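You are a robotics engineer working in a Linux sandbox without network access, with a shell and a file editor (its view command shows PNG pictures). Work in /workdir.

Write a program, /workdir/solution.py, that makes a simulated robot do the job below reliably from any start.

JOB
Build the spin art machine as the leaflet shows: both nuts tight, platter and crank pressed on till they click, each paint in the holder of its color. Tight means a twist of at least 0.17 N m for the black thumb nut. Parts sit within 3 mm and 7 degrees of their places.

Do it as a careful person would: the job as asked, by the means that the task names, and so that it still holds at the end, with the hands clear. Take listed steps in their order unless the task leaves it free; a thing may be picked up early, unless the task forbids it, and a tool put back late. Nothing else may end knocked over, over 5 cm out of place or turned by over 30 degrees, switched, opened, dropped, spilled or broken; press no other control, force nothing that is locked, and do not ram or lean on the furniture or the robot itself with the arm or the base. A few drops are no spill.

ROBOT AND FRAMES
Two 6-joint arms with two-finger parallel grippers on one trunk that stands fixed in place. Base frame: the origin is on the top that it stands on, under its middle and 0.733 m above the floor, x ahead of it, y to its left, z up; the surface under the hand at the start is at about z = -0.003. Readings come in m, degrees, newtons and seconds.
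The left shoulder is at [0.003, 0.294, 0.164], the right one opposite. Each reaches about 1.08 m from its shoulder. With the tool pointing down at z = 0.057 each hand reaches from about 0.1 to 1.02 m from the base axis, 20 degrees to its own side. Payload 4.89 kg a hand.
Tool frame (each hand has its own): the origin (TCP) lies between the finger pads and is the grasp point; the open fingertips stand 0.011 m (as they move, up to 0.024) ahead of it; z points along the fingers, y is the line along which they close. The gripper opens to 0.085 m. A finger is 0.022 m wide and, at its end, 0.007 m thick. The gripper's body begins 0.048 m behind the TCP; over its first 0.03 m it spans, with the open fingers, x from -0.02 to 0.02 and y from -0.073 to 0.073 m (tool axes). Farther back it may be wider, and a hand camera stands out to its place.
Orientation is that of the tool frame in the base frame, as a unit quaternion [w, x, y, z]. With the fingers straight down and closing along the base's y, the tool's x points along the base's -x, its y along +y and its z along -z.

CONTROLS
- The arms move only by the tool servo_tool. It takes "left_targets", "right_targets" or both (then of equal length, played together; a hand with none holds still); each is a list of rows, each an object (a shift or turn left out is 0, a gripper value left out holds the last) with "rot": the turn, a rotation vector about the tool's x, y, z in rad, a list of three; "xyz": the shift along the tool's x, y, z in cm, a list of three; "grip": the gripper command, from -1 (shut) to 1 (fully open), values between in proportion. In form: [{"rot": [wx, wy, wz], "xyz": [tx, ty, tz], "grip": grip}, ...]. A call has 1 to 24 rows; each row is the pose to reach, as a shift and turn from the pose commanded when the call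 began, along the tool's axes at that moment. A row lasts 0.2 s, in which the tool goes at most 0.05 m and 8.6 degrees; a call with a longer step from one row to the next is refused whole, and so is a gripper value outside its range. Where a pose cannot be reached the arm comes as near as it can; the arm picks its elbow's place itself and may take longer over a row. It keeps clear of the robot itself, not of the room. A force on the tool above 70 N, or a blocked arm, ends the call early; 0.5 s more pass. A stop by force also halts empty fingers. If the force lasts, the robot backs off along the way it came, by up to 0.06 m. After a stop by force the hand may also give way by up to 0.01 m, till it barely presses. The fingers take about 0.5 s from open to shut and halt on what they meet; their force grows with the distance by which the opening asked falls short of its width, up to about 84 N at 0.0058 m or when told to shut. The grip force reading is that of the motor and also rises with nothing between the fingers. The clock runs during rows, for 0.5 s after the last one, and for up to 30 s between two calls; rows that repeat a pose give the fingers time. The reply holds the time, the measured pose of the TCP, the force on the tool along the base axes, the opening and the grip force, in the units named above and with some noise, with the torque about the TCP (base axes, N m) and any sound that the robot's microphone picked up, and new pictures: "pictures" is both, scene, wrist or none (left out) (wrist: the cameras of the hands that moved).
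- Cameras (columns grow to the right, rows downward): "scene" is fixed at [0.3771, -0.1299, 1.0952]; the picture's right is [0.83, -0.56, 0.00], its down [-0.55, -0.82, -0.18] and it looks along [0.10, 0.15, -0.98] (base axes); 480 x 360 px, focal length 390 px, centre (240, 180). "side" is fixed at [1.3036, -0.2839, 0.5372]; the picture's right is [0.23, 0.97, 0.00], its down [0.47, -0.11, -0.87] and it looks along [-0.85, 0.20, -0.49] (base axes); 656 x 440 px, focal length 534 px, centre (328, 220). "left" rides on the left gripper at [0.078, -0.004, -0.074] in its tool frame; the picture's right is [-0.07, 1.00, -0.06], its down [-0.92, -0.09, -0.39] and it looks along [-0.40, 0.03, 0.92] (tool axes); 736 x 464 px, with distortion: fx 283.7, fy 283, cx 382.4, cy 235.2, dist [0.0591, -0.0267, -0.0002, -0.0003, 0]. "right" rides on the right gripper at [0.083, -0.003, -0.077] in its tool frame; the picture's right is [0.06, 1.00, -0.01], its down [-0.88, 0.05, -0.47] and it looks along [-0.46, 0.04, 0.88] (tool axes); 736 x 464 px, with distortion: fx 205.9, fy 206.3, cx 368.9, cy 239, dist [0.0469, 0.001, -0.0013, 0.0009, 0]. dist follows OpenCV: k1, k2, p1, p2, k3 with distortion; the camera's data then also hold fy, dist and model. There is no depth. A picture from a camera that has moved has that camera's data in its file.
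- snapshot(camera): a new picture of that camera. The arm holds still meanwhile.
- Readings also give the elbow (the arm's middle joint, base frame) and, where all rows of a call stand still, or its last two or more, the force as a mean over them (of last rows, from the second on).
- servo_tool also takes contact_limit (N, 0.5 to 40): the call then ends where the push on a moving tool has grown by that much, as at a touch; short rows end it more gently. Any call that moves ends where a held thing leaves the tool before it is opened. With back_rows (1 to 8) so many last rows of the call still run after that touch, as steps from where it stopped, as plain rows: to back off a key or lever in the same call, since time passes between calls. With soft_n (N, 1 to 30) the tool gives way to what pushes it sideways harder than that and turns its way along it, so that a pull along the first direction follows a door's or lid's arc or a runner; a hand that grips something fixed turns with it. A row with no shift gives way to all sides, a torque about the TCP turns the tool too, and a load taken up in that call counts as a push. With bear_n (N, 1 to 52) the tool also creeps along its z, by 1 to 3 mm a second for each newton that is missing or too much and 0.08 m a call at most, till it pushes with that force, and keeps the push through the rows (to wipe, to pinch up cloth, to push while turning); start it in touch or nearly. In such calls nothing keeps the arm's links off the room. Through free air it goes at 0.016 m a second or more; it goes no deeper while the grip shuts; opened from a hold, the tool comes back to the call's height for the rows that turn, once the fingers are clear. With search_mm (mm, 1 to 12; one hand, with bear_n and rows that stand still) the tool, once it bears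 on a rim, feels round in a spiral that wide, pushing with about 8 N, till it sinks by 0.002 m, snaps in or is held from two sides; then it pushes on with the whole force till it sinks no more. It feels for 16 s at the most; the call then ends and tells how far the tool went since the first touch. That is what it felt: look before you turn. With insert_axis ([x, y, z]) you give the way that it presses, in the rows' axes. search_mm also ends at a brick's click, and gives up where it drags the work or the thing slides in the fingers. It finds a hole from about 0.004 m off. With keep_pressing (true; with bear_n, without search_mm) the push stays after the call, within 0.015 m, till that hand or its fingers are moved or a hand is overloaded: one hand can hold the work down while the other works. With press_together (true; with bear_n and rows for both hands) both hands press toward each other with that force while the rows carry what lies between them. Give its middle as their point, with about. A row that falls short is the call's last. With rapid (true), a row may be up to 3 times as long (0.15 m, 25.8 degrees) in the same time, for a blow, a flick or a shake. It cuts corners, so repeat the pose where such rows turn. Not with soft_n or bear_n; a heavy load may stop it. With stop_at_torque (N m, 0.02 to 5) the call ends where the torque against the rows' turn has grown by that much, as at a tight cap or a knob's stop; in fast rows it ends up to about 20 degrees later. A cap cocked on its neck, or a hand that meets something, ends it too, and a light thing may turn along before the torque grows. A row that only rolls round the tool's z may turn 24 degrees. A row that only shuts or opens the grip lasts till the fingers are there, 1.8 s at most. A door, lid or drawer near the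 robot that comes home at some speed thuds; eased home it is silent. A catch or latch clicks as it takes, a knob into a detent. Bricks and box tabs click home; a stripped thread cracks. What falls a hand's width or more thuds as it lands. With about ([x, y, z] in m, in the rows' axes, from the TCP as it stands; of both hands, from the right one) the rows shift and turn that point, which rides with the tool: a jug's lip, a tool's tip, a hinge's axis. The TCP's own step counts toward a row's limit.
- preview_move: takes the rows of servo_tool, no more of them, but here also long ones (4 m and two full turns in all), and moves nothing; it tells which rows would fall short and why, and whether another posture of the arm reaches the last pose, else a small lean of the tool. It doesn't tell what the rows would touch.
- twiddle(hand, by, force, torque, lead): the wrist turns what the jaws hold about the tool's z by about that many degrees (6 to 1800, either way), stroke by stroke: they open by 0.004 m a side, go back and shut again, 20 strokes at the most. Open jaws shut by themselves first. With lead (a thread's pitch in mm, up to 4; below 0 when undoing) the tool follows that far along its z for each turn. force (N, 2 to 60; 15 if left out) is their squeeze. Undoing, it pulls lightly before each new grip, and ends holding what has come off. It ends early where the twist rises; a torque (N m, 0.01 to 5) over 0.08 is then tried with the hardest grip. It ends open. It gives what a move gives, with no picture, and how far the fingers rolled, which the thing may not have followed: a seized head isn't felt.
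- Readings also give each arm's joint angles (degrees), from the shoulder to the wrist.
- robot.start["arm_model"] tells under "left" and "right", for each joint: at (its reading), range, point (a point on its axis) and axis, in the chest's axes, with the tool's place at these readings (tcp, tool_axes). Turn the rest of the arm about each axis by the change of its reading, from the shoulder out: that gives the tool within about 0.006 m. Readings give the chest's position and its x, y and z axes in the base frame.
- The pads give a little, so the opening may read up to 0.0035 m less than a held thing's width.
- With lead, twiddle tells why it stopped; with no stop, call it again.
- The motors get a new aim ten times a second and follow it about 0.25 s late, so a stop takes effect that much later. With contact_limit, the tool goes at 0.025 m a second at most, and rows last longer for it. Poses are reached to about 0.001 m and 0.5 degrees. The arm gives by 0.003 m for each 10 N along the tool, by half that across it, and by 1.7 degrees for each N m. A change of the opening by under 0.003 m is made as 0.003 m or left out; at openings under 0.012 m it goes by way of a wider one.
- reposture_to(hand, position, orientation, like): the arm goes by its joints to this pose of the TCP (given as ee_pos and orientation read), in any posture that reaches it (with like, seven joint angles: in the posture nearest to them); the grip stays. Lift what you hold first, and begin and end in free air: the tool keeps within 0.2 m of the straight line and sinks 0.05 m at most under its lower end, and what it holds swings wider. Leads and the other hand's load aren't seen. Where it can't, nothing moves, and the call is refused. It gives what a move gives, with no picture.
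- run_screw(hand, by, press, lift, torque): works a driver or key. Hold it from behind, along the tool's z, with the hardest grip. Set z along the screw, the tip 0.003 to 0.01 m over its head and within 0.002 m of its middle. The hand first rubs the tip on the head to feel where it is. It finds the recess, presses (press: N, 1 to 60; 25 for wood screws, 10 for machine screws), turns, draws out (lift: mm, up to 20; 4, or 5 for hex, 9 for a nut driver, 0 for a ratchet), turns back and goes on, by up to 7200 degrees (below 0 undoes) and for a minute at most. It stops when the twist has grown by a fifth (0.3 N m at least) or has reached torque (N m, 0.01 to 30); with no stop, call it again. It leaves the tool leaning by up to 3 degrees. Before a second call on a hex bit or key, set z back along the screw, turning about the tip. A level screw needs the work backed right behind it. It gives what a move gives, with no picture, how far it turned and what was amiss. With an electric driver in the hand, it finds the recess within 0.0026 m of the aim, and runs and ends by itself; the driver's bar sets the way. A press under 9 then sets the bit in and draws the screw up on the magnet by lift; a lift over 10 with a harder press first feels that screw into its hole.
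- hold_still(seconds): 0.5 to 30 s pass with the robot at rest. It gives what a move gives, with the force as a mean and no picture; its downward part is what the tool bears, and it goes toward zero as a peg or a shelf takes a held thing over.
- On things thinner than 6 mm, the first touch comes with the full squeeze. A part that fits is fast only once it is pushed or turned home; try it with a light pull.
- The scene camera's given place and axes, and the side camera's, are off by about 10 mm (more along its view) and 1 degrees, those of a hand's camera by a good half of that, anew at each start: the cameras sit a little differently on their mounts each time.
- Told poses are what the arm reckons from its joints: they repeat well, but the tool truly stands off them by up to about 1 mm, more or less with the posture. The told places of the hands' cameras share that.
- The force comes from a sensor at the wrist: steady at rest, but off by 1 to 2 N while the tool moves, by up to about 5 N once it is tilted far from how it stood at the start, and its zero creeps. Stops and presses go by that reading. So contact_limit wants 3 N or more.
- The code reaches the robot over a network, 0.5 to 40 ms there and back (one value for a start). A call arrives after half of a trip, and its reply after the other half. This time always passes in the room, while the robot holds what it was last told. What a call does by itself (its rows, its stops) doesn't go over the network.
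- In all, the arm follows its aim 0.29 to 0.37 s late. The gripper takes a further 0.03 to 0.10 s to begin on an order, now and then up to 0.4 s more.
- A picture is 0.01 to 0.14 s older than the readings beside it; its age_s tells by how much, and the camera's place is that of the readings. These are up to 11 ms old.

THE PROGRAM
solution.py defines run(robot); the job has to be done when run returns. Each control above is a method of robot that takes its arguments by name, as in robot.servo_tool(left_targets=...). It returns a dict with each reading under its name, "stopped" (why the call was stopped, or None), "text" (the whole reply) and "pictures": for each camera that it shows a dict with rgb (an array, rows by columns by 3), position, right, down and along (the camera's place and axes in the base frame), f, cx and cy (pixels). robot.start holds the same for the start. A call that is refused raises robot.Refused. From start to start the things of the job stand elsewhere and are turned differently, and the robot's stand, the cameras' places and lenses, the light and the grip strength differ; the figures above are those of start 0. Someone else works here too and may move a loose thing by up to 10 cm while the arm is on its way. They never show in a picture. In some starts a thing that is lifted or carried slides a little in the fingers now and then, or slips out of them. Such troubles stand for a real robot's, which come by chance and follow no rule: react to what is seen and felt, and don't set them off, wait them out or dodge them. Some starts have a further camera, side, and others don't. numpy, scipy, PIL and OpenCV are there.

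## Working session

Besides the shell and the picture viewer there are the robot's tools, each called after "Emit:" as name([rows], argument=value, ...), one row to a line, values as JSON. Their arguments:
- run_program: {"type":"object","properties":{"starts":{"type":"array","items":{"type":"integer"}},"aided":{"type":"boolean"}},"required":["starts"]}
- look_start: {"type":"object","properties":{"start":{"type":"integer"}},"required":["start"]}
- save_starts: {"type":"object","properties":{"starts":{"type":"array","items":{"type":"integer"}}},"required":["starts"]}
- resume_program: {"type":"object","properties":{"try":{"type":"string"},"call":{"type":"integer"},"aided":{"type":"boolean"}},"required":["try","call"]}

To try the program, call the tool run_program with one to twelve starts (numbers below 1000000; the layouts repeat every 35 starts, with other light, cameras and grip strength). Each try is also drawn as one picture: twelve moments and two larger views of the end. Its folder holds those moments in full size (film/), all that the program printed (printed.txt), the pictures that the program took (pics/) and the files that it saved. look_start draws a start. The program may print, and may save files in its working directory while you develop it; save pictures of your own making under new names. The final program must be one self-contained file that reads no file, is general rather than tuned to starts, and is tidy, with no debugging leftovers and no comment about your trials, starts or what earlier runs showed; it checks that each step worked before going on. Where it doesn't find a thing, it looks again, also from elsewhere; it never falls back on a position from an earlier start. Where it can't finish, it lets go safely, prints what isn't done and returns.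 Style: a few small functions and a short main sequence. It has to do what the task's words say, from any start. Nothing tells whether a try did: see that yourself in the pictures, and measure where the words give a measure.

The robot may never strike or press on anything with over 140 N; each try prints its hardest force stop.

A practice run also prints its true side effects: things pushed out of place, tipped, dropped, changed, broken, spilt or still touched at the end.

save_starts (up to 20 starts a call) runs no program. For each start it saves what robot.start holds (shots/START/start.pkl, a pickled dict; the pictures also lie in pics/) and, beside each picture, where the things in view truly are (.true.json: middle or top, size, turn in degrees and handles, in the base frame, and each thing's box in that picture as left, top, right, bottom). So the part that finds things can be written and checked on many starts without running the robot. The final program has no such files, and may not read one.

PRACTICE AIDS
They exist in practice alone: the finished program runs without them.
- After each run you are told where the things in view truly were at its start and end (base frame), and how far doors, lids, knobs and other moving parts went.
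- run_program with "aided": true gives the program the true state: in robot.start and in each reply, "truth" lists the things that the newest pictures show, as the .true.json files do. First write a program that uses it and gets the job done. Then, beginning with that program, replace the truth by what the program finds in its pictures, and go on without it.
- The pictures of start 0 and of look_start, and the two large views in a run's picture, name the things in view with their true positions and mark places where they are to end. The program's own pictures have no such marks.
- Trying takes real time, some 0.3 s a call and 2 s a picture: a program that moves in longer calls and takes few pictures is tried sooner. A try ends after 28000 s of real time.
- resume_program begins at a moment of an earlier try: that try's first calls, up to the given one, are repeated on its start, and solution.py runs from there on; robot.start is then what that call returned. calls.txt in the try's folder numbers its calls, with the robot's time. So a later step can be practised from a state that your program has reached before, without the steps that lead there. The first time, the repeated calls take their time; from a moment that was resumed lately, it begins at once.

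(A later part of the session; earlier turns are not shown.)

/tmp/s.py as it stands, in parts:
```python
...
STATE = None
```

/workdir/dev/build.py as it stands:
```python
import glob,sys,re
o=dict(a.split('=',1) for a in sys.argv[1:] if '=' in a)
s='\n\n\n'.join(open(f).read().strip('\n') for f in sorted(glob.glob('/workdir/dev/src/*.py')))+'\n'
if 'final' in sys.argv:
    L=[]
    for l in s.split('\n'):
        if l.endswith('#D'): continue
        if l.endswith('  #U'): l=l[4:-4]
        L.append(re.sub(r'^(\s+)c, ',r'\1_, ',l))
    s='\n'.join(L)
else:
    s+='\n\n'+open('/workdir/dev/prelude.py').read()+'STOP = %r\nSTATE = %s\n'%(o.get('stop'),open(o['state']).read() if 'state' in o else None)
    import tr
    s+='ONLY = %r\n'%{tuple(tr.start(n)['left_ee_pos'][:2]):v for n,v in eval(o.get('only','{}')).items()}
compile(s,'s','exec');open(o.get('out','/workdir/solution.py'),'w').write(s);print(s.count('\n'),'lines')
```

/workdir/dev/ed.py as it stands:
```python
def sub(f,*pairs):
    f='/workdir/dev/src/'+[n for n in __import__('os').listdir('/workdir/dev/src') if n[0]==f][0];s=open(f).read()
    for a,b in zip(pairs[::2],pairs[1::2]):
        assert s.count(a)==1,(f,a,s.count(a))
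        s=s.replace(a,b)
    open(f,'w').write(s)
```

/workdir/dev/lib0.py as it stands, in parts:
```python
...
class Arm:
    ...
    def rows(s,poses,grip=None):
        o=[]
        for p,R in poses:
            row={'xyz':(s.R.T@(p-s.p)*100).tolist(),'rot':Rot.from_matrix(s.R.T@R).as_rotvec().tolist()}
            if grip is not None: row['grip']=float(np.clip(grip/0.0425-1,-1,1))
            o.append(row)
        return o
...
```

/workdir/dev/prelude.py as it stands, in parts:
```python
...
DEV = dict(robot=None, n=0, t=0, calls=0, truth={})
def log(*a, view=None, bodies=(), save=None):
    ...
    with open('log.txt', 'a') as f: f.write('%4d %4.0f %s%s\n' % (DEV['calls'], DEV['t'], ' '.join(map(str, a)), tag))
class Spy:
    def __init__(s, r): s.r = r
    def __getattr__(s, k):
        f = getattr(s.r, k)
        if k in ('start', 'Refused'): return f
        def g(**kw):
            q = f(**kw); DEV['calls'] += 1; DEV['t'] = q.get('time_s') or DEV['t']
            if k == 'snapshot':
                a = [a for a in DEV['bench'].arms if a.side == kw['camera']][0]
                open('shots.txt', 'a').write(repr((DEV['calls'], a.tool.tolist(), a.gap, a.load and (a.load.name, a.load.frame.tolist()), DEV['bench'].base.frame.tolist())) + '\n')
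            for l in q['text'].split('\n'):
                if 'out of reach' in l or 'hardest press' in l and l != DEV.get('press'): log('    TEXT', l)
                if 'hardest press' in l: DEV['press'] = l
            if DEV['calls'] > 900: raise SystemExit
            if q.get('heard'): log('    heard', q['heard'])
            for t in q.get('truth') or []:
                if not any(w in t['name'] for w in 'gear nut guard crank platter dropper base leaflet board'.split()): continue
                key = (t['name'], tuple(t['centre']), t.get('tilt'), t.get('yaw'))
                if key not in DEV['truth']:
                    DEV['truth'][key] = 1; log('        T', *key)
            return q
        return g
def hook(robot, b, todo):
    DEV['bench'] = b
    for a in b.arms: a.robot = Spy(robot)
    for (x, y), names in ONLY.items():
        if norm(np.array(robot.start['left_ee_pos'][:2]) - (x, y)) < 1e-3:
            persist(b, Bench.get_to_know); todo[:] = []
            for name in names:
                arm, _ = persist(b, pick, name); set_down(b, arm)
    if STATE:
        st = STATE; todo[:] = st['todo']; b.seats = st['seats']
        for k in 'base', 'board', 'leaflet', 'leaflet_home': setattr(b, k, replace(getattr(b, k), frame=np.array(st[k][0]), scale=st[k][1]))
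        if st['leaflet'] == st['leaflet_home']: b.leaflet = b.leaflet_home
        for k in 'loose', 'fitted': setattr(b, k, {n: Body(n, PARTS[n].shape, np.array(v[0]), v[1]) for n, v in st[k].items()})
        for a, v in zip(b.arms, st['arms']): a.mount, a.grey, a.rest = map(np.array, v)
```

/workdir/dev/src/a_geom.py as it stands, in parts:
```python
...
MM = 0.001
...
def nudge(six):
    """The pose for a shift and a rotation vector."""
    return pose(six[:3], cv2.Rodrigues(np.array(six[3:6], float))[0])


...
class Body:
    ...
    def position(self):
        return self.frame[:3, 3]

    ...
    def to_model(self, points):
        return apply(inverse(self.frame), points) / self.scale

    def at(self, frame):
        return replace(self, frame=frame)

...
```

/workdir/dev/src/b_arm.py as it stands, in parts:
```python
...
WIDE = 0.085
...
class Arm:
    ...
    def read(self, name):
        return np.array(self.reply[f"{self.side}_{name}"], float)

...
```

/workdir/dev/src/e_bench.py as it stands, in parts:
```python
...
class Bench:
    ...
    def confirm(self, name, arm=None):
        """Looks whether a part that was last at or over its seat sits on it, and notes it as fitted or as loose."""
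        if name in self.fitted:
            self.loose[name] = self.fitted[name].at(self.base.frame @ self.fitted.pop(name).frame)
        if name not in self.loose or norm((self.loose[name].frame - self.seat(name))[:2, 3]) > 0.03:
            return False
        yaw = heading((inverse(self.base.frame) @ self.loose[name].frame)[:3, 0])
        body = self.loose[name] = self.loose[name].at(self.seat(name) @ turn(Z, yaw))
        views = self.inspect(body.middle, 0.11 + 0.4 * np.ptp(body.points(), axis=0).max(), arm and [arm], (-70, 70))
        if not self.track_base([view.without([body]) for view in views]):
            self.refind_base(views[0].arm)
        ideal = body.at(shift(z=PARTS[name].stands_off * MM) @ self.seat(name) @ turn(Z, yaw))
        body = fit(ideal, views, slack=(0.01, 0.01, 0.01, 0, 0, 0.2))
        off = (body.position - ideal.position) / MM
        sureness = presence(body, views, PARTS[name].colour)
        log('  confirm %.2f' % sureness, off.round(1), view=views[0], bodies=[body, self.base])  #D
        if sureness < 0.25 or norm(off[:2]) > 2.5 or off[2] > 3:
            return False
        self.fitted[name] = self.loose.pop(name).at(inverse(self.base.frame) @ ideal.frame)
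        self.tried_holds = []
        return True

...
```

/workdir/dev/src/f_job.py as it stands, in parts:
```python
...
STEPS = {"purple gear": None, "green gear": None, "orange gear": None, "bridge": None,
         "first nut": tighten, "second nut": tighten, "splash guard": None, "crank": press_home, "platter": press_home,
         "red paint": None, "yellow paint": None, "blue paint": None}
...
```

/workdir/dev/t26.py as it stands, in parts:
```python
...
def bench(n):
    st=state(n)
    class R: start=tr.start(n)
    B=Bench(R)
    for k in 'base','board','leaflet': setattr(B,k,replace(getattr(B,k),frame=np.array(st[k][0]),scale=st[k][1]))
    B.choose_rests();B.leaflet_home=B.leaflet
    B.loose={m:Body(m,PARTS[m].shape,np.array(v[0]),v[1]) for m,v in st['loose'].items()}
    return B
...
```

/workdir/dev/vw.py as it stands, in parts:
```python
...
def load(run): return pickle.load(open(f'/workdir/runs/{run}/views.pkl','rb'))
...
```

```bash
cd /workdir/dev; python - <<'E'
from ed import sub
sub('e','''            self.loose[name] = self.fitted[name].at(self.base.frame @ self.fitted.pop(name).frame)
''','''            body = self.fitted.pop(name)
            self.loose[name] = body.at(self.base.frame @ body.frame)
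''')
s=open('prelude.py').read()
s=s.replace('''            q = f(**kw); DEV['calls'] += 1;''','''            q = maybe_drop(f, k, kw) or f(**kw); DEV['calls'] += 1;''')
s=s.replace("if DEV['calls'] > 900: raise SystemExit","if DEV['calls'] > 1400: raise SystemExit")
s=s.replace('class Spy:','''def maybe_drop(f, k, kw):
    if not DROPS or k != 'servo_tool' or len(kw) > 1: return
    key = list(kw)[0]; a = [a for a in DEV['bench'].arms if a.side in key][0]; rows = kw[key]
    if not a.load or 'xyz' not in rows[0]: return
    rng = DEV.setdefault('rng', np.random.default_rng(int(abs(a.hub[0] * 1e5) + abs(a.mount[0]) * 1e8))); B = DEV.setdefault('budget', {}); n = a.load.name
    if n not in B: B[n] = int(rng.uniform(6, 55)) if rng.random() < DROPS else 10 ** 6
    if B[n] >= len(rows): B[n] -= len(rows); return
    i, B[n] = B[n], 10 ** 6; at = a.tool @ nudge(np.r_[np.array(rows[i]['xyz']) / 100, rows[i]['rot']]) @ a.load.frame
    log('DROP', n, at[:3, 3].round(3), 'height %.0f' % ((at[2, 3] - DEV['bench'].board.position[2]) / MM), 'in base', DEV['bench'].base.to_model(at[:3, 3]).round())
    q = dict(f(**{key: rows[:i] + [dict(r, grip=2 * (a.gap + 0.008) / WIDE - 1) for r in rows[i:i + 2]]})); q['stopped'] = 'left the tool'
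    return q
class Spy:''')
s=s.replace('''    if STATE:
''','''    if DROPS:
        global persist
        STEPS['first nut'] = STEPS['second nut'] = None; old = persist
        def persist(bench, step, *a):
            try: return old(bench, step, *a)
            except Hopeless as h:
                log('GAVE UP', a[:1], h); print('GAVE UP', a[:1], h); bench.tried_holds = []
                if step is not assemble: raise
                old(bench, back_off)
    if STATE:
''').replace('''def hook(robot, b, todo):
''','''def hook(robot, b, todo):
    global persist
''').replace("        global persist\n","")
open('prelude.py','w').write(s)
s=open('build.py').read()
s=s.replace("    import tr\n","    s+='DROPS = %s\\n'%o.get('drops',0)\n    import tr\n")
open('build.py','w').write(s)
E
time bash rh "[30,13,3,19,9,32,2,33]"
```

```text
## 30 The spin art machine is built. 1151 s robot, 68 cpu
   firstnu r tighten {leaflet: (6, 1)}
   firstnu l travel<hold_base<tighten {arm: (14, 0)}
   firstnu l travel<tighten {arm: (15, 0)}
   crank grasp crank at [ 0.8398 -0.3538 0.0131] tilt 89 left cost 55.7 pitch 90 tooltilt 43 gripz 16.6 crowd 2.3 leaf 0
   crank set down crank [0.3 0.132 0.018] cost 32.5 tilt 90 tooltilt 45
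## 3 The spin art machine is built. 1118 s robot, 39 cpu
   purpleg set down purple gear [ 0.544 -0.401 0.02 ] cost 39.2 tilt 90 tooltilt 1
## 9 The spin art machine is built. 1138 s robot, 59 cpu
   secondn grasp second nut at [0.728 0.3779 0.0104] tilt 0 left cost 42.8 pitch 45 tooltilt 45 gripz 2.5 crowd 0.0 leaf 35
   secondn make room cost 7.0
   secondn slide leaflet left cost 15.9 [ 0. 0.2 -1. 0.3] by [ 0. -0.07 0. ] 0
   bluepai slide leaflet right cost 15.6 [ 0.26 -0.1 -0.97 0.3 ] by [-0. 0.07 -0. ] 0
## 2 The spin art machine is built. 1123 s robot, 45 cpu
   bluepai grasp blue paint at [ 7.925e-01 1.774e-01 -2.000e-04] tilt 88 left cost 40.0 pitch -110 tooltilt 22 gripz 18 crowd 0.0 leaf 9
   bluepai l pick {leaflet: (1, 1)}
   bluepai l set_gap<pick {leaflet: (1, 1)}
   bluepai set down blue paint [0.538 0.193 0.014] cost 33.1 tilt 90 tooltilt 20
## 13 The spin art machine is built. 1131 s robot, 48 cpu
   yellowp set down yellow paint [0.429 0.237 0.017] cost 33.1 tilt 90 tooltilt 0
## 19 The spin art machine is built. 1114 s robot, 74 cpu
   firstnu r travel<hold_base<tighten {arm: (-9, 0)}
   firstnu r travel<tighten {arm: (-7, 0)}
   crank grasp crank at [ 0.7557 -0.4021 0.0112] tilt 89 left cost 37.9 pitch 90 tooltilt 36 gripz 16.6 crowd 0.0 leaf 0
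   crank set down crank [ 0.664 -0.293 0.014] cost 37.3 tilt 90 tooltilt 42
## 32 The spin art machine is built. 1252 s robot, 101 cpu
   orangeg r travel<pick {leaflet: (2, 1)}
   orangeg r travel<hover<insert {leaflet: (2, 1)}
   firstnu r travel<pick {leaflet: (2, 1)}
   firstnu r travel<hover<insert {leaflet: (3, 1)}
   crank grasp crank at [ 0.627 -0.3015 0.0119] tilt 89 right cost 38.7 pitch 62 tooltilt 27 gripz 10 crowd 0.0 leaf 27
   crank make room cost 7.2
   crank slide leaflet left cost 15.0 [ 0. 0.2 -1. 0.3] by [0.02 0.03 0. ] 0
   bluepai l travel<hover<insert {leaflet: (6, 1)}
   bluepai slide leaflet right cost 15.2 [ 0. -0.2 -1. 0.3] by [-0.02 -0.03 0. ] 0
## 33 The spin art machine is built. 1062 s robot, 32 cpu
real	4m14.264s
user	7m38.542s
sys	0m3.934s
```

```bash
cd /workdir/dev; python build.py drops=0.75
```

```text
1708 lines
```

Emit:
run_program(starts=[109,111,112,113,115,120,121,122,123,125,127,129], aided=true)

```text
start 109: the program ran to its end; ended at 1161 s after 595 calls; force stops 0; side effects: none; picture: runs/018_start109/film.png
truly, at the start (base frame, m): spin art base middle [0.509, 0.003, 0.043], turned 97.0 degrees; purple gear middle [0.715, 0.031, 0.039], turned -45.0 degrees; green gear middle [0.501, -0.224, 0.025], turned 13.0 degrees; orange gear middle [0.551, -0.418, 0.039], turned 78.0 degrees; gear bridge middle [0.658, 0.021, 0.015], turned 96.0 degrees; splash guard middle [0.443, 0.238, 0.025], turned 161.0 degrees; red paint dropper middle [0.645, 0.387, 0.039], turned -49.0 degrees; yellow paint dropper middle [0.69, 0.221, 0.039], turned 51.0 degrees; blue paint dropper middle [0.627, 0.342, 0.039], turned -38.0 degrees; black thumb nut middle [0.466, -0.339, 0.018], turned -168.0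 degrees; black thumb nut middle [0.652, 0.433, 0.018], turned -71.0 degrees; white platter middle [0.468, 0.406, 0.023], turned 120.0 degrees; red crank middle [0.678, -0.268, 0.018], turned -57.0 degrees; grey work board middle [0.554, 0.009, 0.004], turned 97.0 degrees; spin art leaflet middle [0.234, -0.107, 0.131], turned 92.0 degrees
truly, at the end (base frame, m): spin art base middle [0.507, 0.009, 0.043], turned 96.0 degrees; purple gear middle [0.483, 0.059, 0.054], turned -72.0 degrees; green gear middle [0.488, 0.007, 0.04], turned -77.0 degrees; orange gear middle [0.493, -0.046, 0.054], turned 9.0 degrees; gear bridge middle [0.488, 0.007, 0.061], turned -84.0 degrees; splash guard middle [0.483, 0.059, 0.081], turned -135.0 degrees; red paint dropper middle [0.567, -0.083, 0.054], turned -29.0 degrees; yellow paint dropper middle [0.562, -0.04, 0.054], turned -33.0 degrees; blue paint dropper middle [0.558, 0.004, 0.054], turned 178.0 degrees; black thumb nut middle [0.501, -0.125, 0.08], turned -29.0 degrees; black thumb nut middle [0.475, 0.138, 0.08], turned -152.0 degrees; white platter middle [0.483, 0.059, 0.088], turned 170.0 degrees; red crank middle [0.492, -0.031, 0.092], turned 96.0 degrees
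Trying again: something slipped out of the right hand
Trying again: the orange gear has moved
Trying again: something slipped out of the right hand
Trying again: something slipped out of the left hand
Trying again: something slipped out of the right hand
The spin art machine is built.

start 111: the program ran to its end; ended at 1190 s after 648 calls; force stops 0; side effects: none; picture: runs/018_start111/film.png
truly, at the start (base frame, m): spin art base middle [0.493, 0.007, 0.041], turned 90.0 degrees; purple gear middle [0.689, -0.362, 0.036], turned -51.0 degrees; green gear middle [0.451, -0.206, 0.023], turned 40.0 degrees; orange gear middle [0.461, -0.402, 0.036], turned -124.0 degrees; gear bridge middle [0.643, 0.008, 0.013], turned 89.0 degrees; splash guard middle [0.438, 0.236, 0.023], turned 136.0 degrees; red paint dropper middle [0.623, 0.408, 0.036], turned -27.0 degrees; yellow paint dropper middle [0.382, 0.141, 0.036], turned -44.0 degrees; blue paint dropper middle [0.705, 0.111, 0.036], turned -12.0 degrees; black thumb nut middle [0.55, -0.403, 0.016], turned 22.0 degrees; black thumb nut middle [0.697, 0.209, 0.016], turned -49.0 degrees; white platter middle [0.54, 0.458, 0.016], turned 84.0 degrees; red crank middle [0.714, -0.22, 0.011], turned -26.0 degrees; grey work board middle [0.538, 0.007, 0.003], turned 90.0 degrees; spin art leaflet middle [0.226, -0.005, 0.129], turned 91.0 degrees
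truly, at the end (base frame, m): spin art base middle [0.494, 0.017, 0.041], turned 90.0 degrees; purple gear middle [0.475, 0.068, 0.051], turned -167.0 degrees; green gear middle [0.475, 0.017, 0.038], turned -48.0 degrees; orange gear middle [0.476, -0.034, 0.051], turned 173.0 degrees; gear bridge middle [0.476, 0.017, 0.058], turned -90.0 degrees; splash guard middle [0.41, 0.057, 0.036], turned 166.0 degrees; red paint dropper middle [0.543, -0.075, 0.051], turned -95.0 degrees; yellow paint dropper middle [0.543, -0.034, 0.051], turned 139.0 degrees; blue paint dropper middle [0.543, 0.008, 0.051], turned 34.0 degrees; black thumb nut middle [0.476, -0.11, 0.075], turned -53.0 degrees; black thumb nut middle [0.436, 0.136, 0.031], turned -55.0 degrees; white platter middle [0.475, 0.068, 0.084], turned 130.0 degrees; red crank middle [0.476, -0.019, 0.088], turned 89.0 degrees
Trying again: something slipped out of the right hand
Trying again: something slipped out of the left hand
Trying again: something slipped out of the left hand
Trying again: something slipped out of the right hand
Trying again: something slipped out of the left hand
Trying again: something slipped out of the left hand
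Trying again: something slipped out of the left hand
Trying again: something slipped out of the left hand
The spin art machine is built.

start 112: the program ran to its end; ended at 1042 s after 569 calls; force stops 0; side effects: sa green was dropped, not set down; picture: runs/018_start112/film.png
truly, at the start (base frame, m): spin art base middle [0.549, 0.009, 0.044], turned 94.0 degrees; purple gear middle [0.765, -0.272, 0.039], turned -94.0 degrees; green gear middle [0.51, -0.336, 0.025], turned 144.0 degrees; orange gear middle [0.698, -0.408, 0.039], turned -170.0 degrees; gear bridge middle [0.698, 0.02, 0.015], turned 93.0 degrees; splash guard middle [0.494, 0.252, 0.025], turned -122.0 degrees; red paint dropper middle [0.498, 0.432, 0.039], turned 39.0 degrees; yellow paint dropper middle [0.747, 0.12, 0.039], turned -91.0 degrees; blue paint dropper middle [0.666, 0.432, 0.039], turned -105.0 degrees; black thumb nut middle [0.575, -0.287, 0.018], turned -174.0 degrees; black thumb nut middle [0.577, 0.44, 0.018], turned 108.0 degrees; white platter middle [0.537, 0.369, 0.023], turned 94.0 degrees; red crank middle [0.47, -0.244, 0.019], turned 87.0 degrees; grey work board middle [0.593, 0.012, 0.004], turned 94.0 degrees; spin art leaflet middle [0.274, 0.068, 0.131], turned 91.0 degrees
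truly, at the end (base frame, m): spin art base middle [0.544, 0.007, 0.044], turned 89.0 degrees; purple gear middle [0.525, 0.06, 0.055], turned 72.0 degrees; green gear middle [0.525, 0.007, 0.041], turned -30.0 degrees; orange gear middle [0.523, -0.045, 0.055], turned 175.0 degrees; gear bridge middle [0.525, 0.007, 0.062], turned -91.0 degrees; splash guard middle [0.525, 0.06, 0.081], turned -92.0 degrees; red paint dropper middle [0.592, -0.09, 0.055], turned -53.0 degrees; yellow paint dropper middle [0.593, -0.047, 0.055], turned -167.0 degrees; blue paint dropper middle [0.594, -0.004, 0.055], turned 178.0 degrees; black thumb nut middle [0.522, -0.125, 0.081], turned -127.0 degrees; black thumb nut middle [0.527, 0.14, 0.081], turned 138.0 degrees; white platter middle [0.525, 0.06, 0.089], turned 168.0 degrees; red crank middle [0.523, -0.03, 0.092], turned 90.0 degrees
Trying again: something slipped out of the right hand
Trying again: the fingers met something on their way to the green gear
Trying again: something slipped out of the left hand
Trying again: something slipped out of the left hand
The spin art machine is built.

start 113: the program ran to its end; ended at 1941 s after 1010 calls; force stops 0; side effects: sa nut0 on the floor; picture: runs/018_start113/film.png
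truly, at the start (base frame, m): spin art base middle [0.53, 0.019, 0.045], turned 96.0 degrees; purple gear middle [0.697, -0.251, 0.04], turned 165.0 degrees; green gear middle [0.436, 0.4, 0.027], turned 13.0 degrees; orange gear middle [0.665, -0.419, 0.029], turned 113.0 degrees; gear bridge middle [0.679, 0.034, 0.016], turned 95.0 degrees; splash guard middle [0.481, 0.255, 0.026], turned 142.0 degrees; red paint dropper middle [0.673, 0.35, 0.04], turned 76.0 degrees; yellow paint dropper middle [0.634, 0.46, 0.04], turned -47.0 degrees; blue paint dropper middle [0.678, 0.388, 0.04], turned 70.0 degrees; black thumb nut middle [0.783, -0.208, 0.007], turned 179.0 degrees; black thumb nut middle [0.578, 0.413, 0.019], turned -109.0 degrees; white platter middle [0.483, -0.209, 0.024], turned 53.0 degrees; red crank middle [0.727, -0.313, 0.02], turned 156.0 degrees; grey work board middle [0.574, 0.023, 0.006], turned 96.0 degrees
truly, at the end (base frame, m): 
Trying again: something slipped out of the right hand
Trying again: something slipped out of the right hand
GAVE UP ('second nut',) the second nut is not to be found
Trying again: something slipped out of the left hand
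Trying again: something slipped out of the right hand
Trying again: something slipped out of the right hand
Trying again: something slipped out of the left hand
The spin art machine is built.

start 115: the program ran to its end; ended at 1717 s after 904 calls; force stops 0; side effects: none; picture: runs/018_start115/film.png
truly, at the start (base frame, m): spin art base middle [0.502, -0.007, 0.037], turned 88.0 degrees; purple gear middle [0.639, -0.311, 0.032], turned -167.0 degrees; green gear middle [0.485, 0.361, 0.018], turned -179.0 degrees; orange gear middle [0.439, -0.426, 0.032], turned -97.0 degrees; gear bridge middle [0.652, -0.011, 0.008], turned 87.0 degrees; splash guard middle [0.673, 0.404, 0.018], turned -86.0 degrees; red paint dropper middle [0.441, 0.188, 0.032], turned 58.0 degrees; yellow paint dropper middle [0.691, 0.307, 0.032], turned -77.0 degrees; blue paint dropper middle [0.443, 0.254, 0.032], turned -53.0 degrees; black thumb nut middle [0.453, -0.198, 0.011], turned -5.0 degrees; black thumb nut middle [0.473, 0.284, 0.011], turned -3.0 degrees; white platter middle [0.429, -0.317, 0.016], turned -18.0 degrees; red crank middle [0.72, -0.384, 0.005], turned 85.0 degrees; grey work board middle [0.547, -0.008, -0.003], turned 88.0 degrees; spin art leaflet middle [0.233, -0.015, 0.123], turned 81.0 degrees
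truly, at the end (base frame, m): spin art base middle [0.502, -0.007, 0.037], turned 88.0 degrees; purple gear middle [0.484, 0.047, 0.048], turned 156.0 degrees; green gear middle [0.483, -0.007, 0.034], turned 93.0 degrees; orange gear middle [0.482, -0.06, 0.048], turned -52.0 degrees; gear bridge middle [0.483, -0.006, 0.055], turned -91.0 degrees; splash guard middle [0.484, 0.047, 0.074], turned -86.0 degrees; red paint dropper middle [0.55, -0.106, 0.048], turned 102.0 degrees; yellow paint dropper middle [0.552, -0.063, 0.048], turned -123.0 degrees; blue paint dropper middle [0.553, -0.019, 0.048], turned -10.0 degrees; black thumb nut middle [0.479, -0.141, 0.074], turned 24.0 degrees; black thumb nut middle [0.457, 0.173, 0.015], turned -164.0 degrees; white platter middle [0.484, 0.047, 0.082], turned 136.0 degrees; red crank middle [0.481, -0.045, 0.086], turned 93.0 degrees
Trying again: something slipped out of the right hand
Trying again: something slipped out of the left hand
Trying again: something slipped out of the right hand
Trying again: something slipped out of the left hand
GAVE UP ('second nut',) the second nut is not to be found
Trying again: something slipped out of the right hand
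Trying again: the platter has moved
Trying again: something slipped out of the left hand
The spin art machine is built.

start 120: the program ran to its end; ended at 1177 s after 659 calls; force stops 0; side effects: none; picture: runs/018_start120/film.png
truly, at the start (base frame, m): spin art base middle [0.482, -0.011, 0.044], turned 92.0 degrees; purple gear middle [0.662, -0.336, 0.039], turned 119.0 degrees; green gear middle [0.414, -0.295, 0.026], turned 57.0 degrees; orange gear middle [0.482, -0.412, 0.039], turned -92.0 degrees; gear bridge middle [0.632, -0.005, 0.016], turned 91.0 degrees; splash guard middle [0.411, 0.275, 0.025], turned -98.0 degrees; red paint dropper middle [0.65, 0.387, 0.039], turned -18.0 degrees; yellow paint dropper middle [0.548, 0.217, 0.039], turned 92.0 degrees; blue paint dropper middle [0.678, 0.105, 0.039], turned -113.0 degrees; black thumb nut middle [0.693, -0.152, 0.019], turned -72.0 degrees; black thumb nut middle [0.672, 0.291, 0.019], turned 160.0 degrees; white platter middle [0.559, 0.387, 0.023], turned 88.0 degrees; red crank middle [0.676, -0.285, 0.019], turned 73.0 degrees; grey work board middle [0.527, -0.009, 0.005], turned 92.0 degrees
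truly, at the end (base frame, m): spin art base middle [0.482, -0.01, 0.044], turned 92.0 degrees; purple gear middle [0.461, 0.041, 0.054], turned -163.0 degrees; green gear middle [0.463, -0.011, 0.041], turned 165.0 degrees; orange gear middle [0.465, -0.062, 0.054], turned -21.0 degrees; gear bridge middle [0.463, -0.011, 0.061], turned -88.0 degrees; splash guard middle [0.461, 0.041, 0.08], turned -50.0 degrees; red paint dropper middle [0.535, -0.102, 0.054], turned -21.0 degrees; yellow paint dropper middle [0.532, -0.06, 0.054], turned -25.0 degrees; blue paint dropper middle [0.531, -0.018, 0.054], turned 174.0 degrees; black thumb nut middle [0.468, -0.14, 0.079], turned -59.0 degrees; black thumb nut middle [0.458, 0.118, 0.079], turned 12.0 degrees; white platter middle [0.461, 0.041, 0.088], turned -160.0 degrees; red crank middle [0.465, -0.047, 0.091], turned 93.0 degrees
Trying again: something slipped out of the right hand
Trying again: something slipped out of the right hand
Trying again: something slipped out of the right hand
Trying again: something slipped out of the right hand
Trying again: something slipped out of the right hand
Trying again: something slipped out of the left hand
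Trying again: something slipped out of the left hand
Trying again: something slipped out of the left hand
The spin art machine is built.

start 121: the program ran to its end; ended at 958 s after 553 calls; force stops 0; side effects: none; picture: runs/018_start121/film.png
truly, at the start (base frame, m): spin art base middle [0.475, -0.031, 0.039], turned 89.0 degrees; purple gear middle [0.683, -0.338, 0.035], turned -139.0 degrees; green gear middle [0.564, 0.397, 0.021], turned 8.0 degrees; orange gear middle [0.46, -0.435, 0.035], turned -11.0 degrees; gear bridge middle [0.625, -0.032, 0.011], turned 88.0 degrees; splash guard middle [0.441, 0.23, 0.021], turned 51.0 degrees; red paint dropper middle [0.417, 0.323, 0.035], turned -86.0 degrees; yellow paint dropper middle [0.431, 0.362, 0.035], turned 102.0 degrees; blue paint dropper middle [0.657, 0.325, 0.035], turned -23.0 degrees; black thumb nut middle [0.557, -0.203, 0.014], turned 55.0 degrees; black thumb nut middle [0.706, 0.275, 0.002], turned 154.0 degrees; white platter middle [0.369, -0.287, 0.019], turned 154.0 degrees; red crank middle [0.6, -0.391, 0.014], turned -49.0 degrees; grey work board middle [0.52, -0.031, 0.001], turned 89.0 degrees; spin art leaflet middle [0.226, -0.006, 0.127], turned 87.0 degrees
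truly, at the end (base frame, m): spin art base middle [0.475, -0.031, 0.039], turned 89.0 degrees; purple gear middle [0.457, 0.021, 0.05], turned -34.0 degrees; green gear middle [0.456, -0.03, 0.036], turned -97.0 degrees; orange gear middle [0.455, -0.081, 0.05], turned -48.0 degrees; gear bridge middle [0.456, -0.03, 0.056], turned 89.0 degrees; splash guard middle [0.457, 0.02, 0.075], turned 78.0 degrees; red paint dropper middle [0.522, -0.125, 0.05], turned 169.0 degrees; yellow paint dropper middle [0.523, -0.083, 0.05], turned -71.0 degrees; blue paint dropper middle [0.523, -0.04, 0.05], turned -69.0 degrees; black thumb nut middle [0.454, -0.158, 0.074], turned 23.0 degrees; black thumb nut middle [0.457, 0.098, 0.074], turned -87.0 degrees; white platter middle [0.457, 0.021, 0.082], turned -41.0 degrees; red crank middle [0.456, -0.066, 0.086], turned 89.0 degrees
Trying again: something slipped out of the left hand
Trying again: something slipped out of the right hand
Trying again: something slipped out of the left hand
Trying again: something slipped out of the right hand
Trying again: something slipped out of the right hand
Trying again: something slipped out of the left hand
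The spin art machine is built.

start 122: the program ran to its end; ended at 1129 s after 618 calls; force stops 0; side effects: none; picture: runs/018_start122/film.png
truly, at the start (base frame, m): spin art base middle [0.542, 0.034, 0.043], turned 95.0 degrees; purple gear middle [0.714, -0.167, 0.038], turned 102.0 degrees; green gear middle [0.461, -0.252, 0.024], turned -160.0 degrees; orange gear middle [0.641, -0.402, 0.027], turned -91.0 degrees; gear bridge middle [0.692, 0.047, 0.014], turned 94.0 degrees; splash guard middle [0.479, 0.292, 0.024], turned 129.0 degrees; red paint dropper middle [0.735, 0.287, 0.038], turned -112.0 degrees; yellow paint dropper middle [0.695, 0.439, 0.038], turned -76.0 degrees; blue paint dropper middle [0.709, 0.39, 0.038], turned -165.0 degrees; black thumb nut middle [0.708, -0.243, 0.017], turned -150.0 degrees; black thumb nut middle [0.627, 0.427, 0.017], turned -33.0 degrees; white platter middle [0.524, 0.43, 0.022], turned 42.0 degrees; red crank middle [0.788, -0.274, 0.017], turned 115.0 degrees; grey work board middle [0.587, 0.038, 0.003], turned 95.0 degrees; spin art leaflet middle [0.248, 0.051, 0.13], turned 86.0 degrees
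truly, at the end (base frame, m): spin art base middle [0.543, 0.034, 0.043], turned 95.0 degrees; purple gear middle [0.519, 0.086, 0.054], turned 42.0 degrees; green gear middle [0.524, 0.033, 0.04], turned -76.0 degrees; orange gear middle [0.528, -0.02, 0.054], turned -90.0 degrees; gear bridge middle [0.524, 0.033, 0.061], turned -85.0 degrees; splash guard middle [0.519, 0.087, 0.08], turned 173.0 degrees; red paint dropper middle [0.602, -0.058, 0.054], turned -138.0 degrees; yellow paint dropper middle [0.598, -0.015, 0.054], turned -40.0 degrees; blue paint dropper middle [0.594, 0.029, 0.054], turned 169.0 degrees; black thumb nut middle [0.534, -0.1, 0.079], turned 125.0 degrees; black thumb nut middle [0.512, 0.166, 0.079], turned 47.0 degrees; white platter middle [0.522, 0.101, 0.092], turned -96.0 degrees; red crank middle [0.526, -0.005, 0.092], turned 97.0 degrees
Trying again: something slipped out of the right hand
Trying again: something slipped out of the left hand
Trying again: something slipped out of the right hand
Trying again: something slipped out of the left hand
Trying again: the platter has moved
Trying again: the platter has moved
Trying again: the platter has moved
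Trying again: the platter has moved
Trying again: the platter has moved
Trying again: the platter has moved
Trying again: the platter has moved
Trying again: the fingers met something on their way to the platter
Trying again: the fingers met something on their way to the platter
GAVE UP ('platter',) too many mishaps
The spin art machine is built.

start 123: the program ran to its end; ended at 1099 s after 607 calls; force stops 0; side effects: none; picture: runs/018_start123/film.png
truly, at the start (base frame, m): spin art base middle [0.517, -0.078, 0.041], turned 91.0 degrees; purple gear middle [0.652, -0.417, 0.037], turned -92.0 degrees; green gear middle [0.426, -0.344, 0.023], turned 102.0 degrees; orange gear middle [0.47, -0.442, 0.037], turned -1.0 degrees; gear bridge middle [0.667, -0.076, 0.013], turned 90.0 degrees; splash guard middle [0.468, 0.159, 0.023], turned -114.0 degrees; red paint dropper middle [0.521, 0.348, 0.037], turned -136.0 degrees; yellow paint dropper middle [0.704, 0.325, 0.037], turned -144.0 degrees; blue paint dropper middle [0.623, 0.351, 0.037], turned -87.0 degrees; black thumb nut middle [0.581, -0.302, 0.016], turned 91.0 degrees; black thumb nut middle [0.429, 0.309, 0.016], turned 60.0 degrees; white platter middle [0.527, 0.282, 0.021], turned 91.0 degrees; red crank middle [0.695, -0.378, 0.016], turned 124.0 degrees; grey work board middle [0.562, -0.077, 0.002], turned 91.0 degrees; spin art leaflet middle [0.219, -0.121, 0.129], turned 86.0 degrees
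truly, at the end (base frame, m): spin art base middle [0.517, -0.078, 0.041], turned 91.0 degrees; purple gear middle [0.497, -0.026, 0.052], turned -120.0 degrees; green gear middle [0.498, -0.078, 0.038], turned 133.0 degrees; orange gear middle [0.498, -0.13, 0.052], turned 59.0 degrees; gear bridge middle [0.498, -0.078, 0.059], turned -89.0 degrees; splash guard middle [0.497, -0.026, 0.078], turned -108.0 degrees; red paint dropper middle [0.568, -0.172, 0.052], turned -108.0 degrees; yellow paint dropper middle [0.568, -0.129, 0.052], turned 127.0 degrees; blue paint dropper middle [0.567, -0.086, 0.052], turned -146.0 degrees; black thumb nut middle [0.5, -0.209, 0.077], turned 167.0 degrees; black thumb nut middle [0.496, 0.052, 0.077], turned -46.0 degrees; white platter middle [0.497, -0.026, 0.086], turned -87.0 degrees; red crank middle [0.498, -0.115, 0.089], turned 90.0 degrees
Trying again: something slipped out of the right hand
Trying again: something slipped out of the left hand
Trying again: something slipped out of the right hand
Trying again: something slipped out of the left hand
The spin art machine is built.

start 125: the program ran to its end; ended at 1068 s after 547 calls; force stops 0; side effects: none; picture: runs/018_start125/film.png
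truly, at the start (base frame, m): spin art base middle [0.458, -0.065, 0.035], turned 91.0 degrees; purple gear middle [0.473, -0.396, 0.031], turned 69.0 degrees; green gear middle [0.462, -0.278, 0.017], turned 139.0 degrees; orange gear middle [0.555, -0.409, 0.031], turned 100.0 degrees; gear bridge middle [0.655, -0.058, 0.007], turned 92.0 degrees; splash guard middle [0.441, 0.193, 0.017], turned -135.0 degrees; red paint dropper middle [0.683, 0.363, 0.031], turned 8.0 degrees; yellow paint dropper middle [0.497, 0.412, 0.002], turned -1.0 degrees; blue paint dropper middle [0.679, 0.293, 0.031], turned 122.0 degrees; black thumb nut middle [0.733, -0.335, 0.01], turned -54.0 degrees; black thumb nut middle [0.708, 0.109, 0.01], turned 59.0 degrees; white platter middle [0.412, 0.311, 0.015], turned 132.0 degrees; red crank middle [0.69, -0.389, 0.01], turned -102.0 degrees; grey work board middle [0.551, -0.064, -0.004], turned 93.0 degrees; spin art leaflet middle [0.216, -0.137, 0.123], turned 88.0 degrees
truly, at the end (base frame, m): spin art base middle [0.458, -0.065, 0.035], turned 90.0 degrees; purple gear middle [0.439, -0.013, 0.046], turned -137.0 degrees; green gear middle [0.439, -0.065, 0.032], turned -114.0 degrees; orange gear middle [0.44, -0.117, 0.046], turned 72.0 degrees; gear bridge middle [0.439, -0.065, 0.053], turned -90.0 degrees; splash guard middle [0.439, -0.014, 0.071], turned -119.0 degrees; red paint dropper middle [0.508, -0.159, 0.046], turned 114.0 degrees; yellow paint dropper middle [0.508, -0.117, 0.046], turned -81.0 degrees; blue paint dropper middle [0.507, -0.075, 0.046], turned 66.0 degrees; black thumb nut middle [0.44, -0.195, 0.072], turned 97.0 degrees; black thumb nut middle [0.439, 0.064, 0.072], turned 104.0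 degrees; white platter middle [0.439, -0.013, 0.079], turned -122.0 degrees; red crank middle [0.439, -0.102, 0.083], turned 92.0 degrees
Trying again: something slipped out of the left hand
Trying again: the bridge has moved
Trying again: something slipped out of the left hand
Trying again: something slipped out of the left hand
Trying again: something slipped out of the left hand
Trying again: something slipped out of the left hand
The spin art machine is built.

start 127: the program ran to its end; ended at 1539 s after 794 calls; force stops 0; side effects: sa platter was dropped, not set down; picture: runs/018_start127/film.png
truly, at the start (base frame, m): spin art base middle [0.479, 0.034, 0.042], turned 92.0 degrees; purple gear middle [0.434, -0.309, 0.037], turned 63.0 degrees; green gear middle [0.646, -0.375, 0.023], turned 4.0 degrees; orange gear middle [0.495, -0.379, 0.037], turned 99.0 degrees; gear bridge middle [0.628, 0.04, 0.012], turned 91.0 degrees; splash guard middle [0.414, 0.29, 0.022], turned -27.0 degrees; red paint dropper middle [0.68, 0.282, 0.037], turned 147.0 degrees; yellow paint dropper middle [0.642, 0.463, 0.037], turned 150.0 degrees; blue paint dropper middle [0.449, 0.392, 0.037], turned -64.0 degrees; black thumb nut middle [0.689, 0.043, 0.015], turned -125.0 degrees; black thumb nut middle [0.364, 0.132, 0.015], turned -129.0 degrees; white platter middle [0.543, 0.453, 0.02], turned -140.0 degrees; red crank middle [0.418, -0.217, 0.016], turned 116.0 degrees; grey work board middle [0.524, 0.036, 0.001], turned 92.0 degrees
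truly, at the end (base frame, m): spin art base middle [0.481, 0.034, 0.042], turned 91.0 degrees; purple gear middle [0.459, 0.089, 0.053], turned 2.0 degrees; green gear middle [0.461, 0.034, 0.039], turned -165.0 degrees; orange gear middle [0.462, -0.02, 0.053], turned -171.0 degrees; gear bridge middle [0.461, 0.034, 0.06], turned 91.0 degrees; splash guard middle [0.459, 0.089, 0.08], turned 7.0 degrees; red paint dropper middle [0.534, -0.064, 0.053], turned 89.0 degrees; yellow paint dropper middle [0.533, -0.019, 0.053], turned -43.0 degrees; blue paint dropper middle [0.532, 0.025, 0.053], turned -40.0 degrees; black thumb nut middle [0.464, -0.102, 0.079], turned -159.0 degrees; black thumb nut middle [0.458, 0.17, 0.079], turned 16.0 degrees; white platter middle [0.453, 0.102, 0.093], turned -142.0 degrees; red crank middle [0.462, -0.004, 0.092], turned 91.0 degrees
Trying again: something slipped out of the right hand
Trying again: something slipped out of the left hand
Trying again: something slipped out of the right hand
Trying again: something slipped out of the left hand
Trying again: something slipped out of the left hand
Trying again: the platter has moved
Trying again: the platter has moved
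Trying again: the platter has moved
Trying again: the platter has moved
Trying again: the platter has moved
Trying again: the fingers met something on their way to the platter
Trying again: the platter has moved
Trying again: the platter has moved
Trying again: the platter has moved
GAVE UP ('platter',) too many mishaps
Trying again: something slipped out of the left hand
Trying again: something slipped out of the left hand
The spin art machine is built.

start 129: the program ran to its end; ended at 1026 s after 568 calls; force stops 0; side effects: none; picture: runs/018_start129/film.png
truly, at the start (base frame, m): spin art base middle [0.515, -0.046, 0.037], turned 83.0 degrees; purple gear middle [0.695, -0.316, 0.033], turned 59.0 degrees; green gear middle [0.391, -0.336, 0.018], turned 134.0 degrees; orange gear middle [0.642, -0.469, 0.033], turned -53.0 degrees; gear bridge middle [0.664, -0.063, 0.008], turned 82.0 degrees; splash guard middle [0.504, 0.224, 0.018], turned 29.0 degrees; red paint dropper middle [0.67, 0.286, 0.033], turned -82.0 degrees; yellow paint dropper middle [0.46, 0.318, 0.033], turned -168.0 degrees; blue paint dropper middle [0.491, 0.381, 0.033], turned -102.0 degrees; black thumb nut middle [0.477, -0.316, 0.011], turned -117.0 degrees; black thumb nut middle [0.744, 0.112, 0.011], turned -139.0 degrees; white platter middle [0.641, 0.393, 0.012], turned -177.0 degrees; red crank middle [0.712, -0.236, 0.006], turned -37.0 degrees; grey work board middle [0.56, -0.051, -0.003], turned 83.0 degrees; spin art leaflet middle [0.221, 0.01, 0.124], turned 67.0 degrees
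truly, at the end (base frame, m): spin art base middle [0.516, -0.048, 0.037], turned 83.0 degrees; purple gear middle [0.503, 0.008, 0.049], turned 56.0 degrees; green gear middle [0.496, -0.046, 0.034], turned 133.0 degrees; orange gear middle [0.49, -0.099, 0.049], turned 135.0 degrees; gear bridge middle [0.497, -0.045, 0.055], turned -97.0 degrees; splash guard middle [0.503, 0.008, 0.075], turned 53.0 degrees; red paint dropper middle [0.555, -0.152, 0.049], turned -105.0 degrees; yellow paint dropper middle [0.56, -0.108, 0.049], turned 112.0 degrees; blue paint dropper middle [0.566, -0.064, 0.049], turned 131.0 degrees; black thumb nut middle [0.48, -0.179, 0.074], turned -125.0 degrees; black thumb nut middle [0.513, 0.089, 0.074], turned -175.0 degrees; white platter middle [0.503, 0.008, 0.083], turned 2.0 degrees; red crank middle [0.492, -0.083, 0.087], turned 83.0 degrees
Trying again: something slipped out of the right hand
Trying again: something slipped out of the right hand
Trying again: the orange gear has moved
Trying again: something slipped out of the left hand
The spin art machine is built.
```

```bash
cd /workdir/runs; for d in 018_*; do echo "# $d"; grep -h "DROP\|confirm\|grasp .* at" $d/log.txt | awk '/DROP/{print substr($0,11,90); n=1; next} n==1&&/confirm/{print "        " substr($0,11,60); next} n==1{print "        " substr($0,11,100);n=0}' ; done | grep -v "^  *grasp.*tilt [0-3] " | cut -c1-130 | head -150
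```

```text
# 018_start109
DROP green gear [0.49  0.001 0.073] height 63 in base [-0.  0. 50.]
          confirm 0.38 [-0.2 -0.3  0.8] [o012]
DROP orange gear [ 0.608 -0.36   0.09 ] height 80 in base [-387.  -77.   68.]
DROP second nut [0.622 0.344 0.093] height 83 in base [ 333. -175.   70.]
        grasp second nut at [0.613  0.4015 0.0208] tilt 90 left cost 12.9 pitch -35 tooltilt 55 gripz 2.5 cr
DROP crank [ 0.65  -0.253  0.048] height 37 in base [-286. -141.   24.]
        grasp crank at [ 0.6516 -0.2499  0.019 ] tilt 92 right cost 32.2 pitch 90 tooltilt 5 gripz 6.6 crowd
# 018_start111
DROP purple gear [ 0.647 -0.185  0.051] height 42 in base [-208. -185.   30.]
        grasp purple gear at [ 0.6673 -0.2159  0.0254] tilt 102 right cost 81.6 pitch 135 tooltilt 42 gripz 
DROP bridge [0.474 0.007 0.087] height 78 in base [-0.  0. 69.]
          confirm 0.59 [-0.2 -0.6  0.3] [o031]
DROP second nut [0.474 0.135 0.083] height 74 in base [138.  -0.  65.]
          confirm 0.64 [ 0.4 -0.2 -2.3] [o043]
DROP crank [ 0.518 -0.236  0.065] height 56 in base [-264.  -46.   44.]
DROP platter [0.546 0.438 0.109] height 100 in base [465. -81.  92.]
        grasp platter at [0.5393 0.456  0.0046] tilt 12 left cost 6.2 pitch 0 tooltilt 12 gripz 6 crowd 0.0 
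DROP red paint [ 0.562 -0.041  0.059] height 50 in base [-64. -94.  38.]
          confirm 0.13 [-0.2  0.5 -3.1] [o075]
DROP yellow paint [ 0.542 -0.033  0.061] height 52 in base [-55. -72.  40.]
          confirm 0.61 [ 0.4 -0.3 -0.5] [o085]
# 018_start112
DROP green gear [0.529 0.008 0.088] height 77 in base [ 0. -0. 65.]
          confirm 0.55 [0.9 1.2 3.4] [o010]
        grasp green gear at [0.5293 0.0071 0.0415] tilt 180 right cost 510.0 pitch -135 tooltilt 45 gripz 20
DROP second nut [0.558 0.208 0.086] height 76 in base [211. -32.  63.]
        grasp second nut at [0.5941 0.2242 0.0257] tilt 180 left cost 33.0 pitch 135 tooltilt 45 gripz 13 cr
DROP splash guard [0.525 0.059 0.091] height 80 in base [55.  0. 67.]
          confirm 0.76 [-0.5 -0.1  1.4] [o053]
        grasp crank at [ 0.4533 -0.2584  0.019 ] tilt 92 right cost 19.7 pitch -35 tooltilt 57 gripz 10 crow
# 018_start113
DROP orange gear [ 0.515 -0.035  0.069] height 58 in base [-55.   0.  45.]
          confirm 0.48 [-0.2 -0.3  0.1] [o019]
DROP first nut [ 0.738 -0.181  0.043] height 31 in base [-231. -216.   16.]
DROP splash guard [0.503 0.069 0.094] height 82 in base [55.  0. 69.]
          confirm 0.79 [-0.8 -0.3  1.9] [o039]
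        grasp crank at [ 0.7344 -0.3334  0.02  ] tilt 91 right cost 17.9 pitch 62 tooltilt 29 gripz 10 crowd
DROP crank [ 0.641 -0.255  0.062] height 50 in base [-296. -116.   36.]
DROP platter [ 0.482 -0.208  0.142] height 130 in base [-233.   45.  120.]
DROP blue paint [0.678 0.266 0.051] height 39 in base [ 246. -198.   25.]
# 018_start115
DROP purple gear [0.485 0.047 0.067] height 64 in base [55.  0. 50.]
          confirm 0.10 [ 1.9  1.  -4.6] [o003]
DROP green gear [0.519 0.158 0.107] height 104 in base [169. -33.  91.]
        grasp green gear at [0.5191 0.181  0.0116] tilt 12 left cost 6.6 pitch 0 tooltilt 12 gripz 20 crowd 
DROP first nut [ 0.454 -0.198  0.083] height 80 in base [-198.   23.   66.]
DROP second nut [0.486 0.128 0.078] height 75 in base [138.   0.  61.]
          confirm 0.00 [ 2.8 -1.9 -4.3] [o047]
DROP blue paint [0.457 0.235 0.131] height 128 in base [247.  33. 116.]
        grasp blue paint at [0.451  0.2589 0.0122] tilt 87 left cost 9.6 pitch -35 tooltilt 52 gripz 18 crow
# 018_start120
DROP purple gear [0.461 0.04  0.059] height 48 in base [55.  0. 35.]
          confirm 0.46 [ 0.2 -0.5 -3.1] [o007]
DROP orange gear [ 0.506 -0.315  0.092] height 81 in base [-326.  -32.   70.]
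DROP first nut [ 0.468 -0.14   0.085] height 74 in base [-138.   -0.   62.]
          confirm 0.80 [-0.1  0.1 -0.5] [o039]
DROP crank [ 0.568 -0.271  0.057] height 46 in base [-283. -101.   33.]
        grasp crank at [ 0.6394 -0.3007  0.0198] tilt 91 right cost 17.7 pitch 62 tooltilt 29 gripz 10 crowd
DROP red paint [0.605 0.02  0.05 ] height 38 in base [  25. -152.   25.]
DROP blue paint [0.678 0.106 0.091] height 79 in base [ 114. -234.   69.]
        grasp blue paint at [0.6742 0.0983 0.021 ] tilt 88 left cost 17.0 pitch 54 tooltilt 34 gripz 18 crow
# 018_start121
DROP green gear [ 0.455 -0.031  0.068] height 61 in base [-0. -0. 49.]
          confirm 0.59 [ 0.5 -0.2 -0.1] [o014]
DROP orange gear [ 0.465 -0.105  0.087] height 80 in base [-80. -10.  71.]
          confirm 0.13 [ 0.4 -1.4 -1.1] [o017]
        grasp orange gear at [ 0.4907 -0.1113  0.0227] tilt 7 right cost 6.5 pitch 0 tooltilt 7 gripz 28 cro
DROP splash guard [0.455 0.02  0.085] height 78 in base [55. -0. 68.]
          confirm 0.76 [ 0.2 -0.5  1.7] [o052]
        grasp crank at [ 0.6021 -0.37    0.0148] tilt 92 right cost 17.0 pitch 62 tooltilt 30 gripz 10 crowd
DROP crank [ 0.483 -0.13   0.097] height 90 in base [-107.  -32.   81.]
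          confirm 0.06 [ 0.1 -3.   1. ] [o056]
DROP platter [ 0.37  -0.288  0.137] height 130 in base [-277.   90.  123.]
DROP yellow paint [0.466 0.314 0.087] height 81 in base [370.  -8.  71.]
# 018_start122
DROP purple gear [0.591 0.018 0.063] height 53 in base [-21. -69.  39.]
DROP bridge [0.523 0.033 0.092] height 82 in base [-0. -0. 69.]
          confirm 0.55 [ 0.3 -0.3  0.1] [o027]
DROP crank [ 0.779 -0.295  0.074] height 64 in base [-360. -234.   50.]
        grasp crank at [ 0.7773 -0.2958  0.0177] tilt 90 right cost 30.2 pitch 75 tooltilt 21 gripz 15 crowd
DROP platter [0.523 0.098 0.114] height 104 in base [67. -6. 91.]
          confirm 0.27 [ 2.4  1.1 -6.1] [o061]
        grasp platter at [0.5205 0.0899 0.087 ] tilt 162 left cost 92.1 pitch 135 tooltilt 27 gripz 6 crowd 
# 018_start123
DROP bridge [ 0.499 -0.078  0.088] height 79 in base [ 0. -0. 68.]
          confirm 0.56 [-0.3 -0.   0.8] [o030]
DROP splash guard [0.479 0.136 0.115] height 107 in base [226.  16.  97.]
DROP crank [ 0.685 -0.402  0.065] height 57 in base [-346. -192.   44.]
        grasp crank at [ 0.7093 -0.3863  0.016 ] tilt 82 right cost 17.0 pitch 62 tooltilt 20 gripz 15 crowd
DROP red paint [ 0.569 -0.172  0.061] height 52 in base [-100.  -72.   39.]
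          confirm 0.48 [-0.3  0.1  0.2] [o074]
# 018_start125
DROP orange gear [ 0.44  -0.116  0.067] height 64 in base [-55.   0.  52.]
          confirm 0.49 [-0.2 -0.1 -0.4] [o017]
DROP bridge [ 0.439 -0.065  0.084] height 81 in base [ 0.  0. 70.]
          confirm 0.62 [ 0.3 -0.2  0.8] [o023]
DROP splash guard [ 0.438 -0.014  0.097] height 95 in base [55. -0. 84.]
          confirm 0.64 [ 0.7 -0.2  2.1] [o040]
        grasp crank at [ 0.7074 -0.3773  0.0113] tilt 89 left cost 38.5 pitch 90 tooltilt 62 gripz 6.6 crowd
DROP yellow paint [0.559 0.26  0.037] height 34 in base [ 345. -132.   20.]
        grasp yellow paint at [0.5701 0.2705 0.0127] tilt 88 left cost 13.9 pitch 45 tooltilt 43 gripz 18 cr
DROP blue paint [0.635 0.125 0.082] height 80 in base [ 200. -210.   69.]
        grasp blue paint at [0.6452 0.1587 0.0126] tilt 88 left cost 11.4 pitch -35 tooltilt 53 gripz 18 cro
# 018_start127
DROP green gear [0.459 0.033 0.071] height 64 in base [ 0.  0. 48.]
          confirm 0.39 [-0.2 -0.1  0.1] [o012]
DROP bridge [0.583 0.033 0.114] height 106 in base [  -5. -125.   92.]
        grasp bridge at [0.5906 0.0354 0.0276] tilt 10 left cost 9.1 pitch 0 tooltilt 10 gripz 2 crowd 0.0 l
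DROP first nut [ 0.598 -0.014  0.063] height 55 in base [ -53. -139.   39.]
        grasp first nut at [ 0.5865 -0.0152  0.019 ] tilt 91 right cost 16.7 pitch 62 tooltilt 29 gripz 2.5 
DROP crank [ 0.416 -0.25   0.091] height 83 in base [-286.   51.   67.]
DROP platter [0.459 0.088 0.142] height 134 in base [ 55.   0. 120.]
          confirm 0.15 [-2.4  3.6  3.9] [o064]
        grasp platter at [0.4534 0.0975 0.0852] tilt 162 left cost 127.5 pitch -135 tooltilt 27 gripz 6 crow
DROP yellow paint [ 0.533 -0.019  0.098] height 91 in base [-55. -72.  76.]
          confirm 0.66 [ 0.2  0.  -0.1] [o099]
DROP blue paint [0.484 0.341 0.113] height 105 in base [310. -30.  91.]
# 018_start129
DROP purple gear [ 0.547 -0.034  0.066] height 63 in base [ 15. -51.  48.]
        grasp purple gear at [ 0.5735 -0.0215  0.0374] tilt 101 left cost 17.2 pitch 62 tooltilt 39 gripz 28
DROP green gear [ 0.39  -0.336  0.109] height 106 in base [-309.   72.   92.]
DROP yellow paint [0.472 0.304 0.132] height 129 in base [351.  68. 115.]
```

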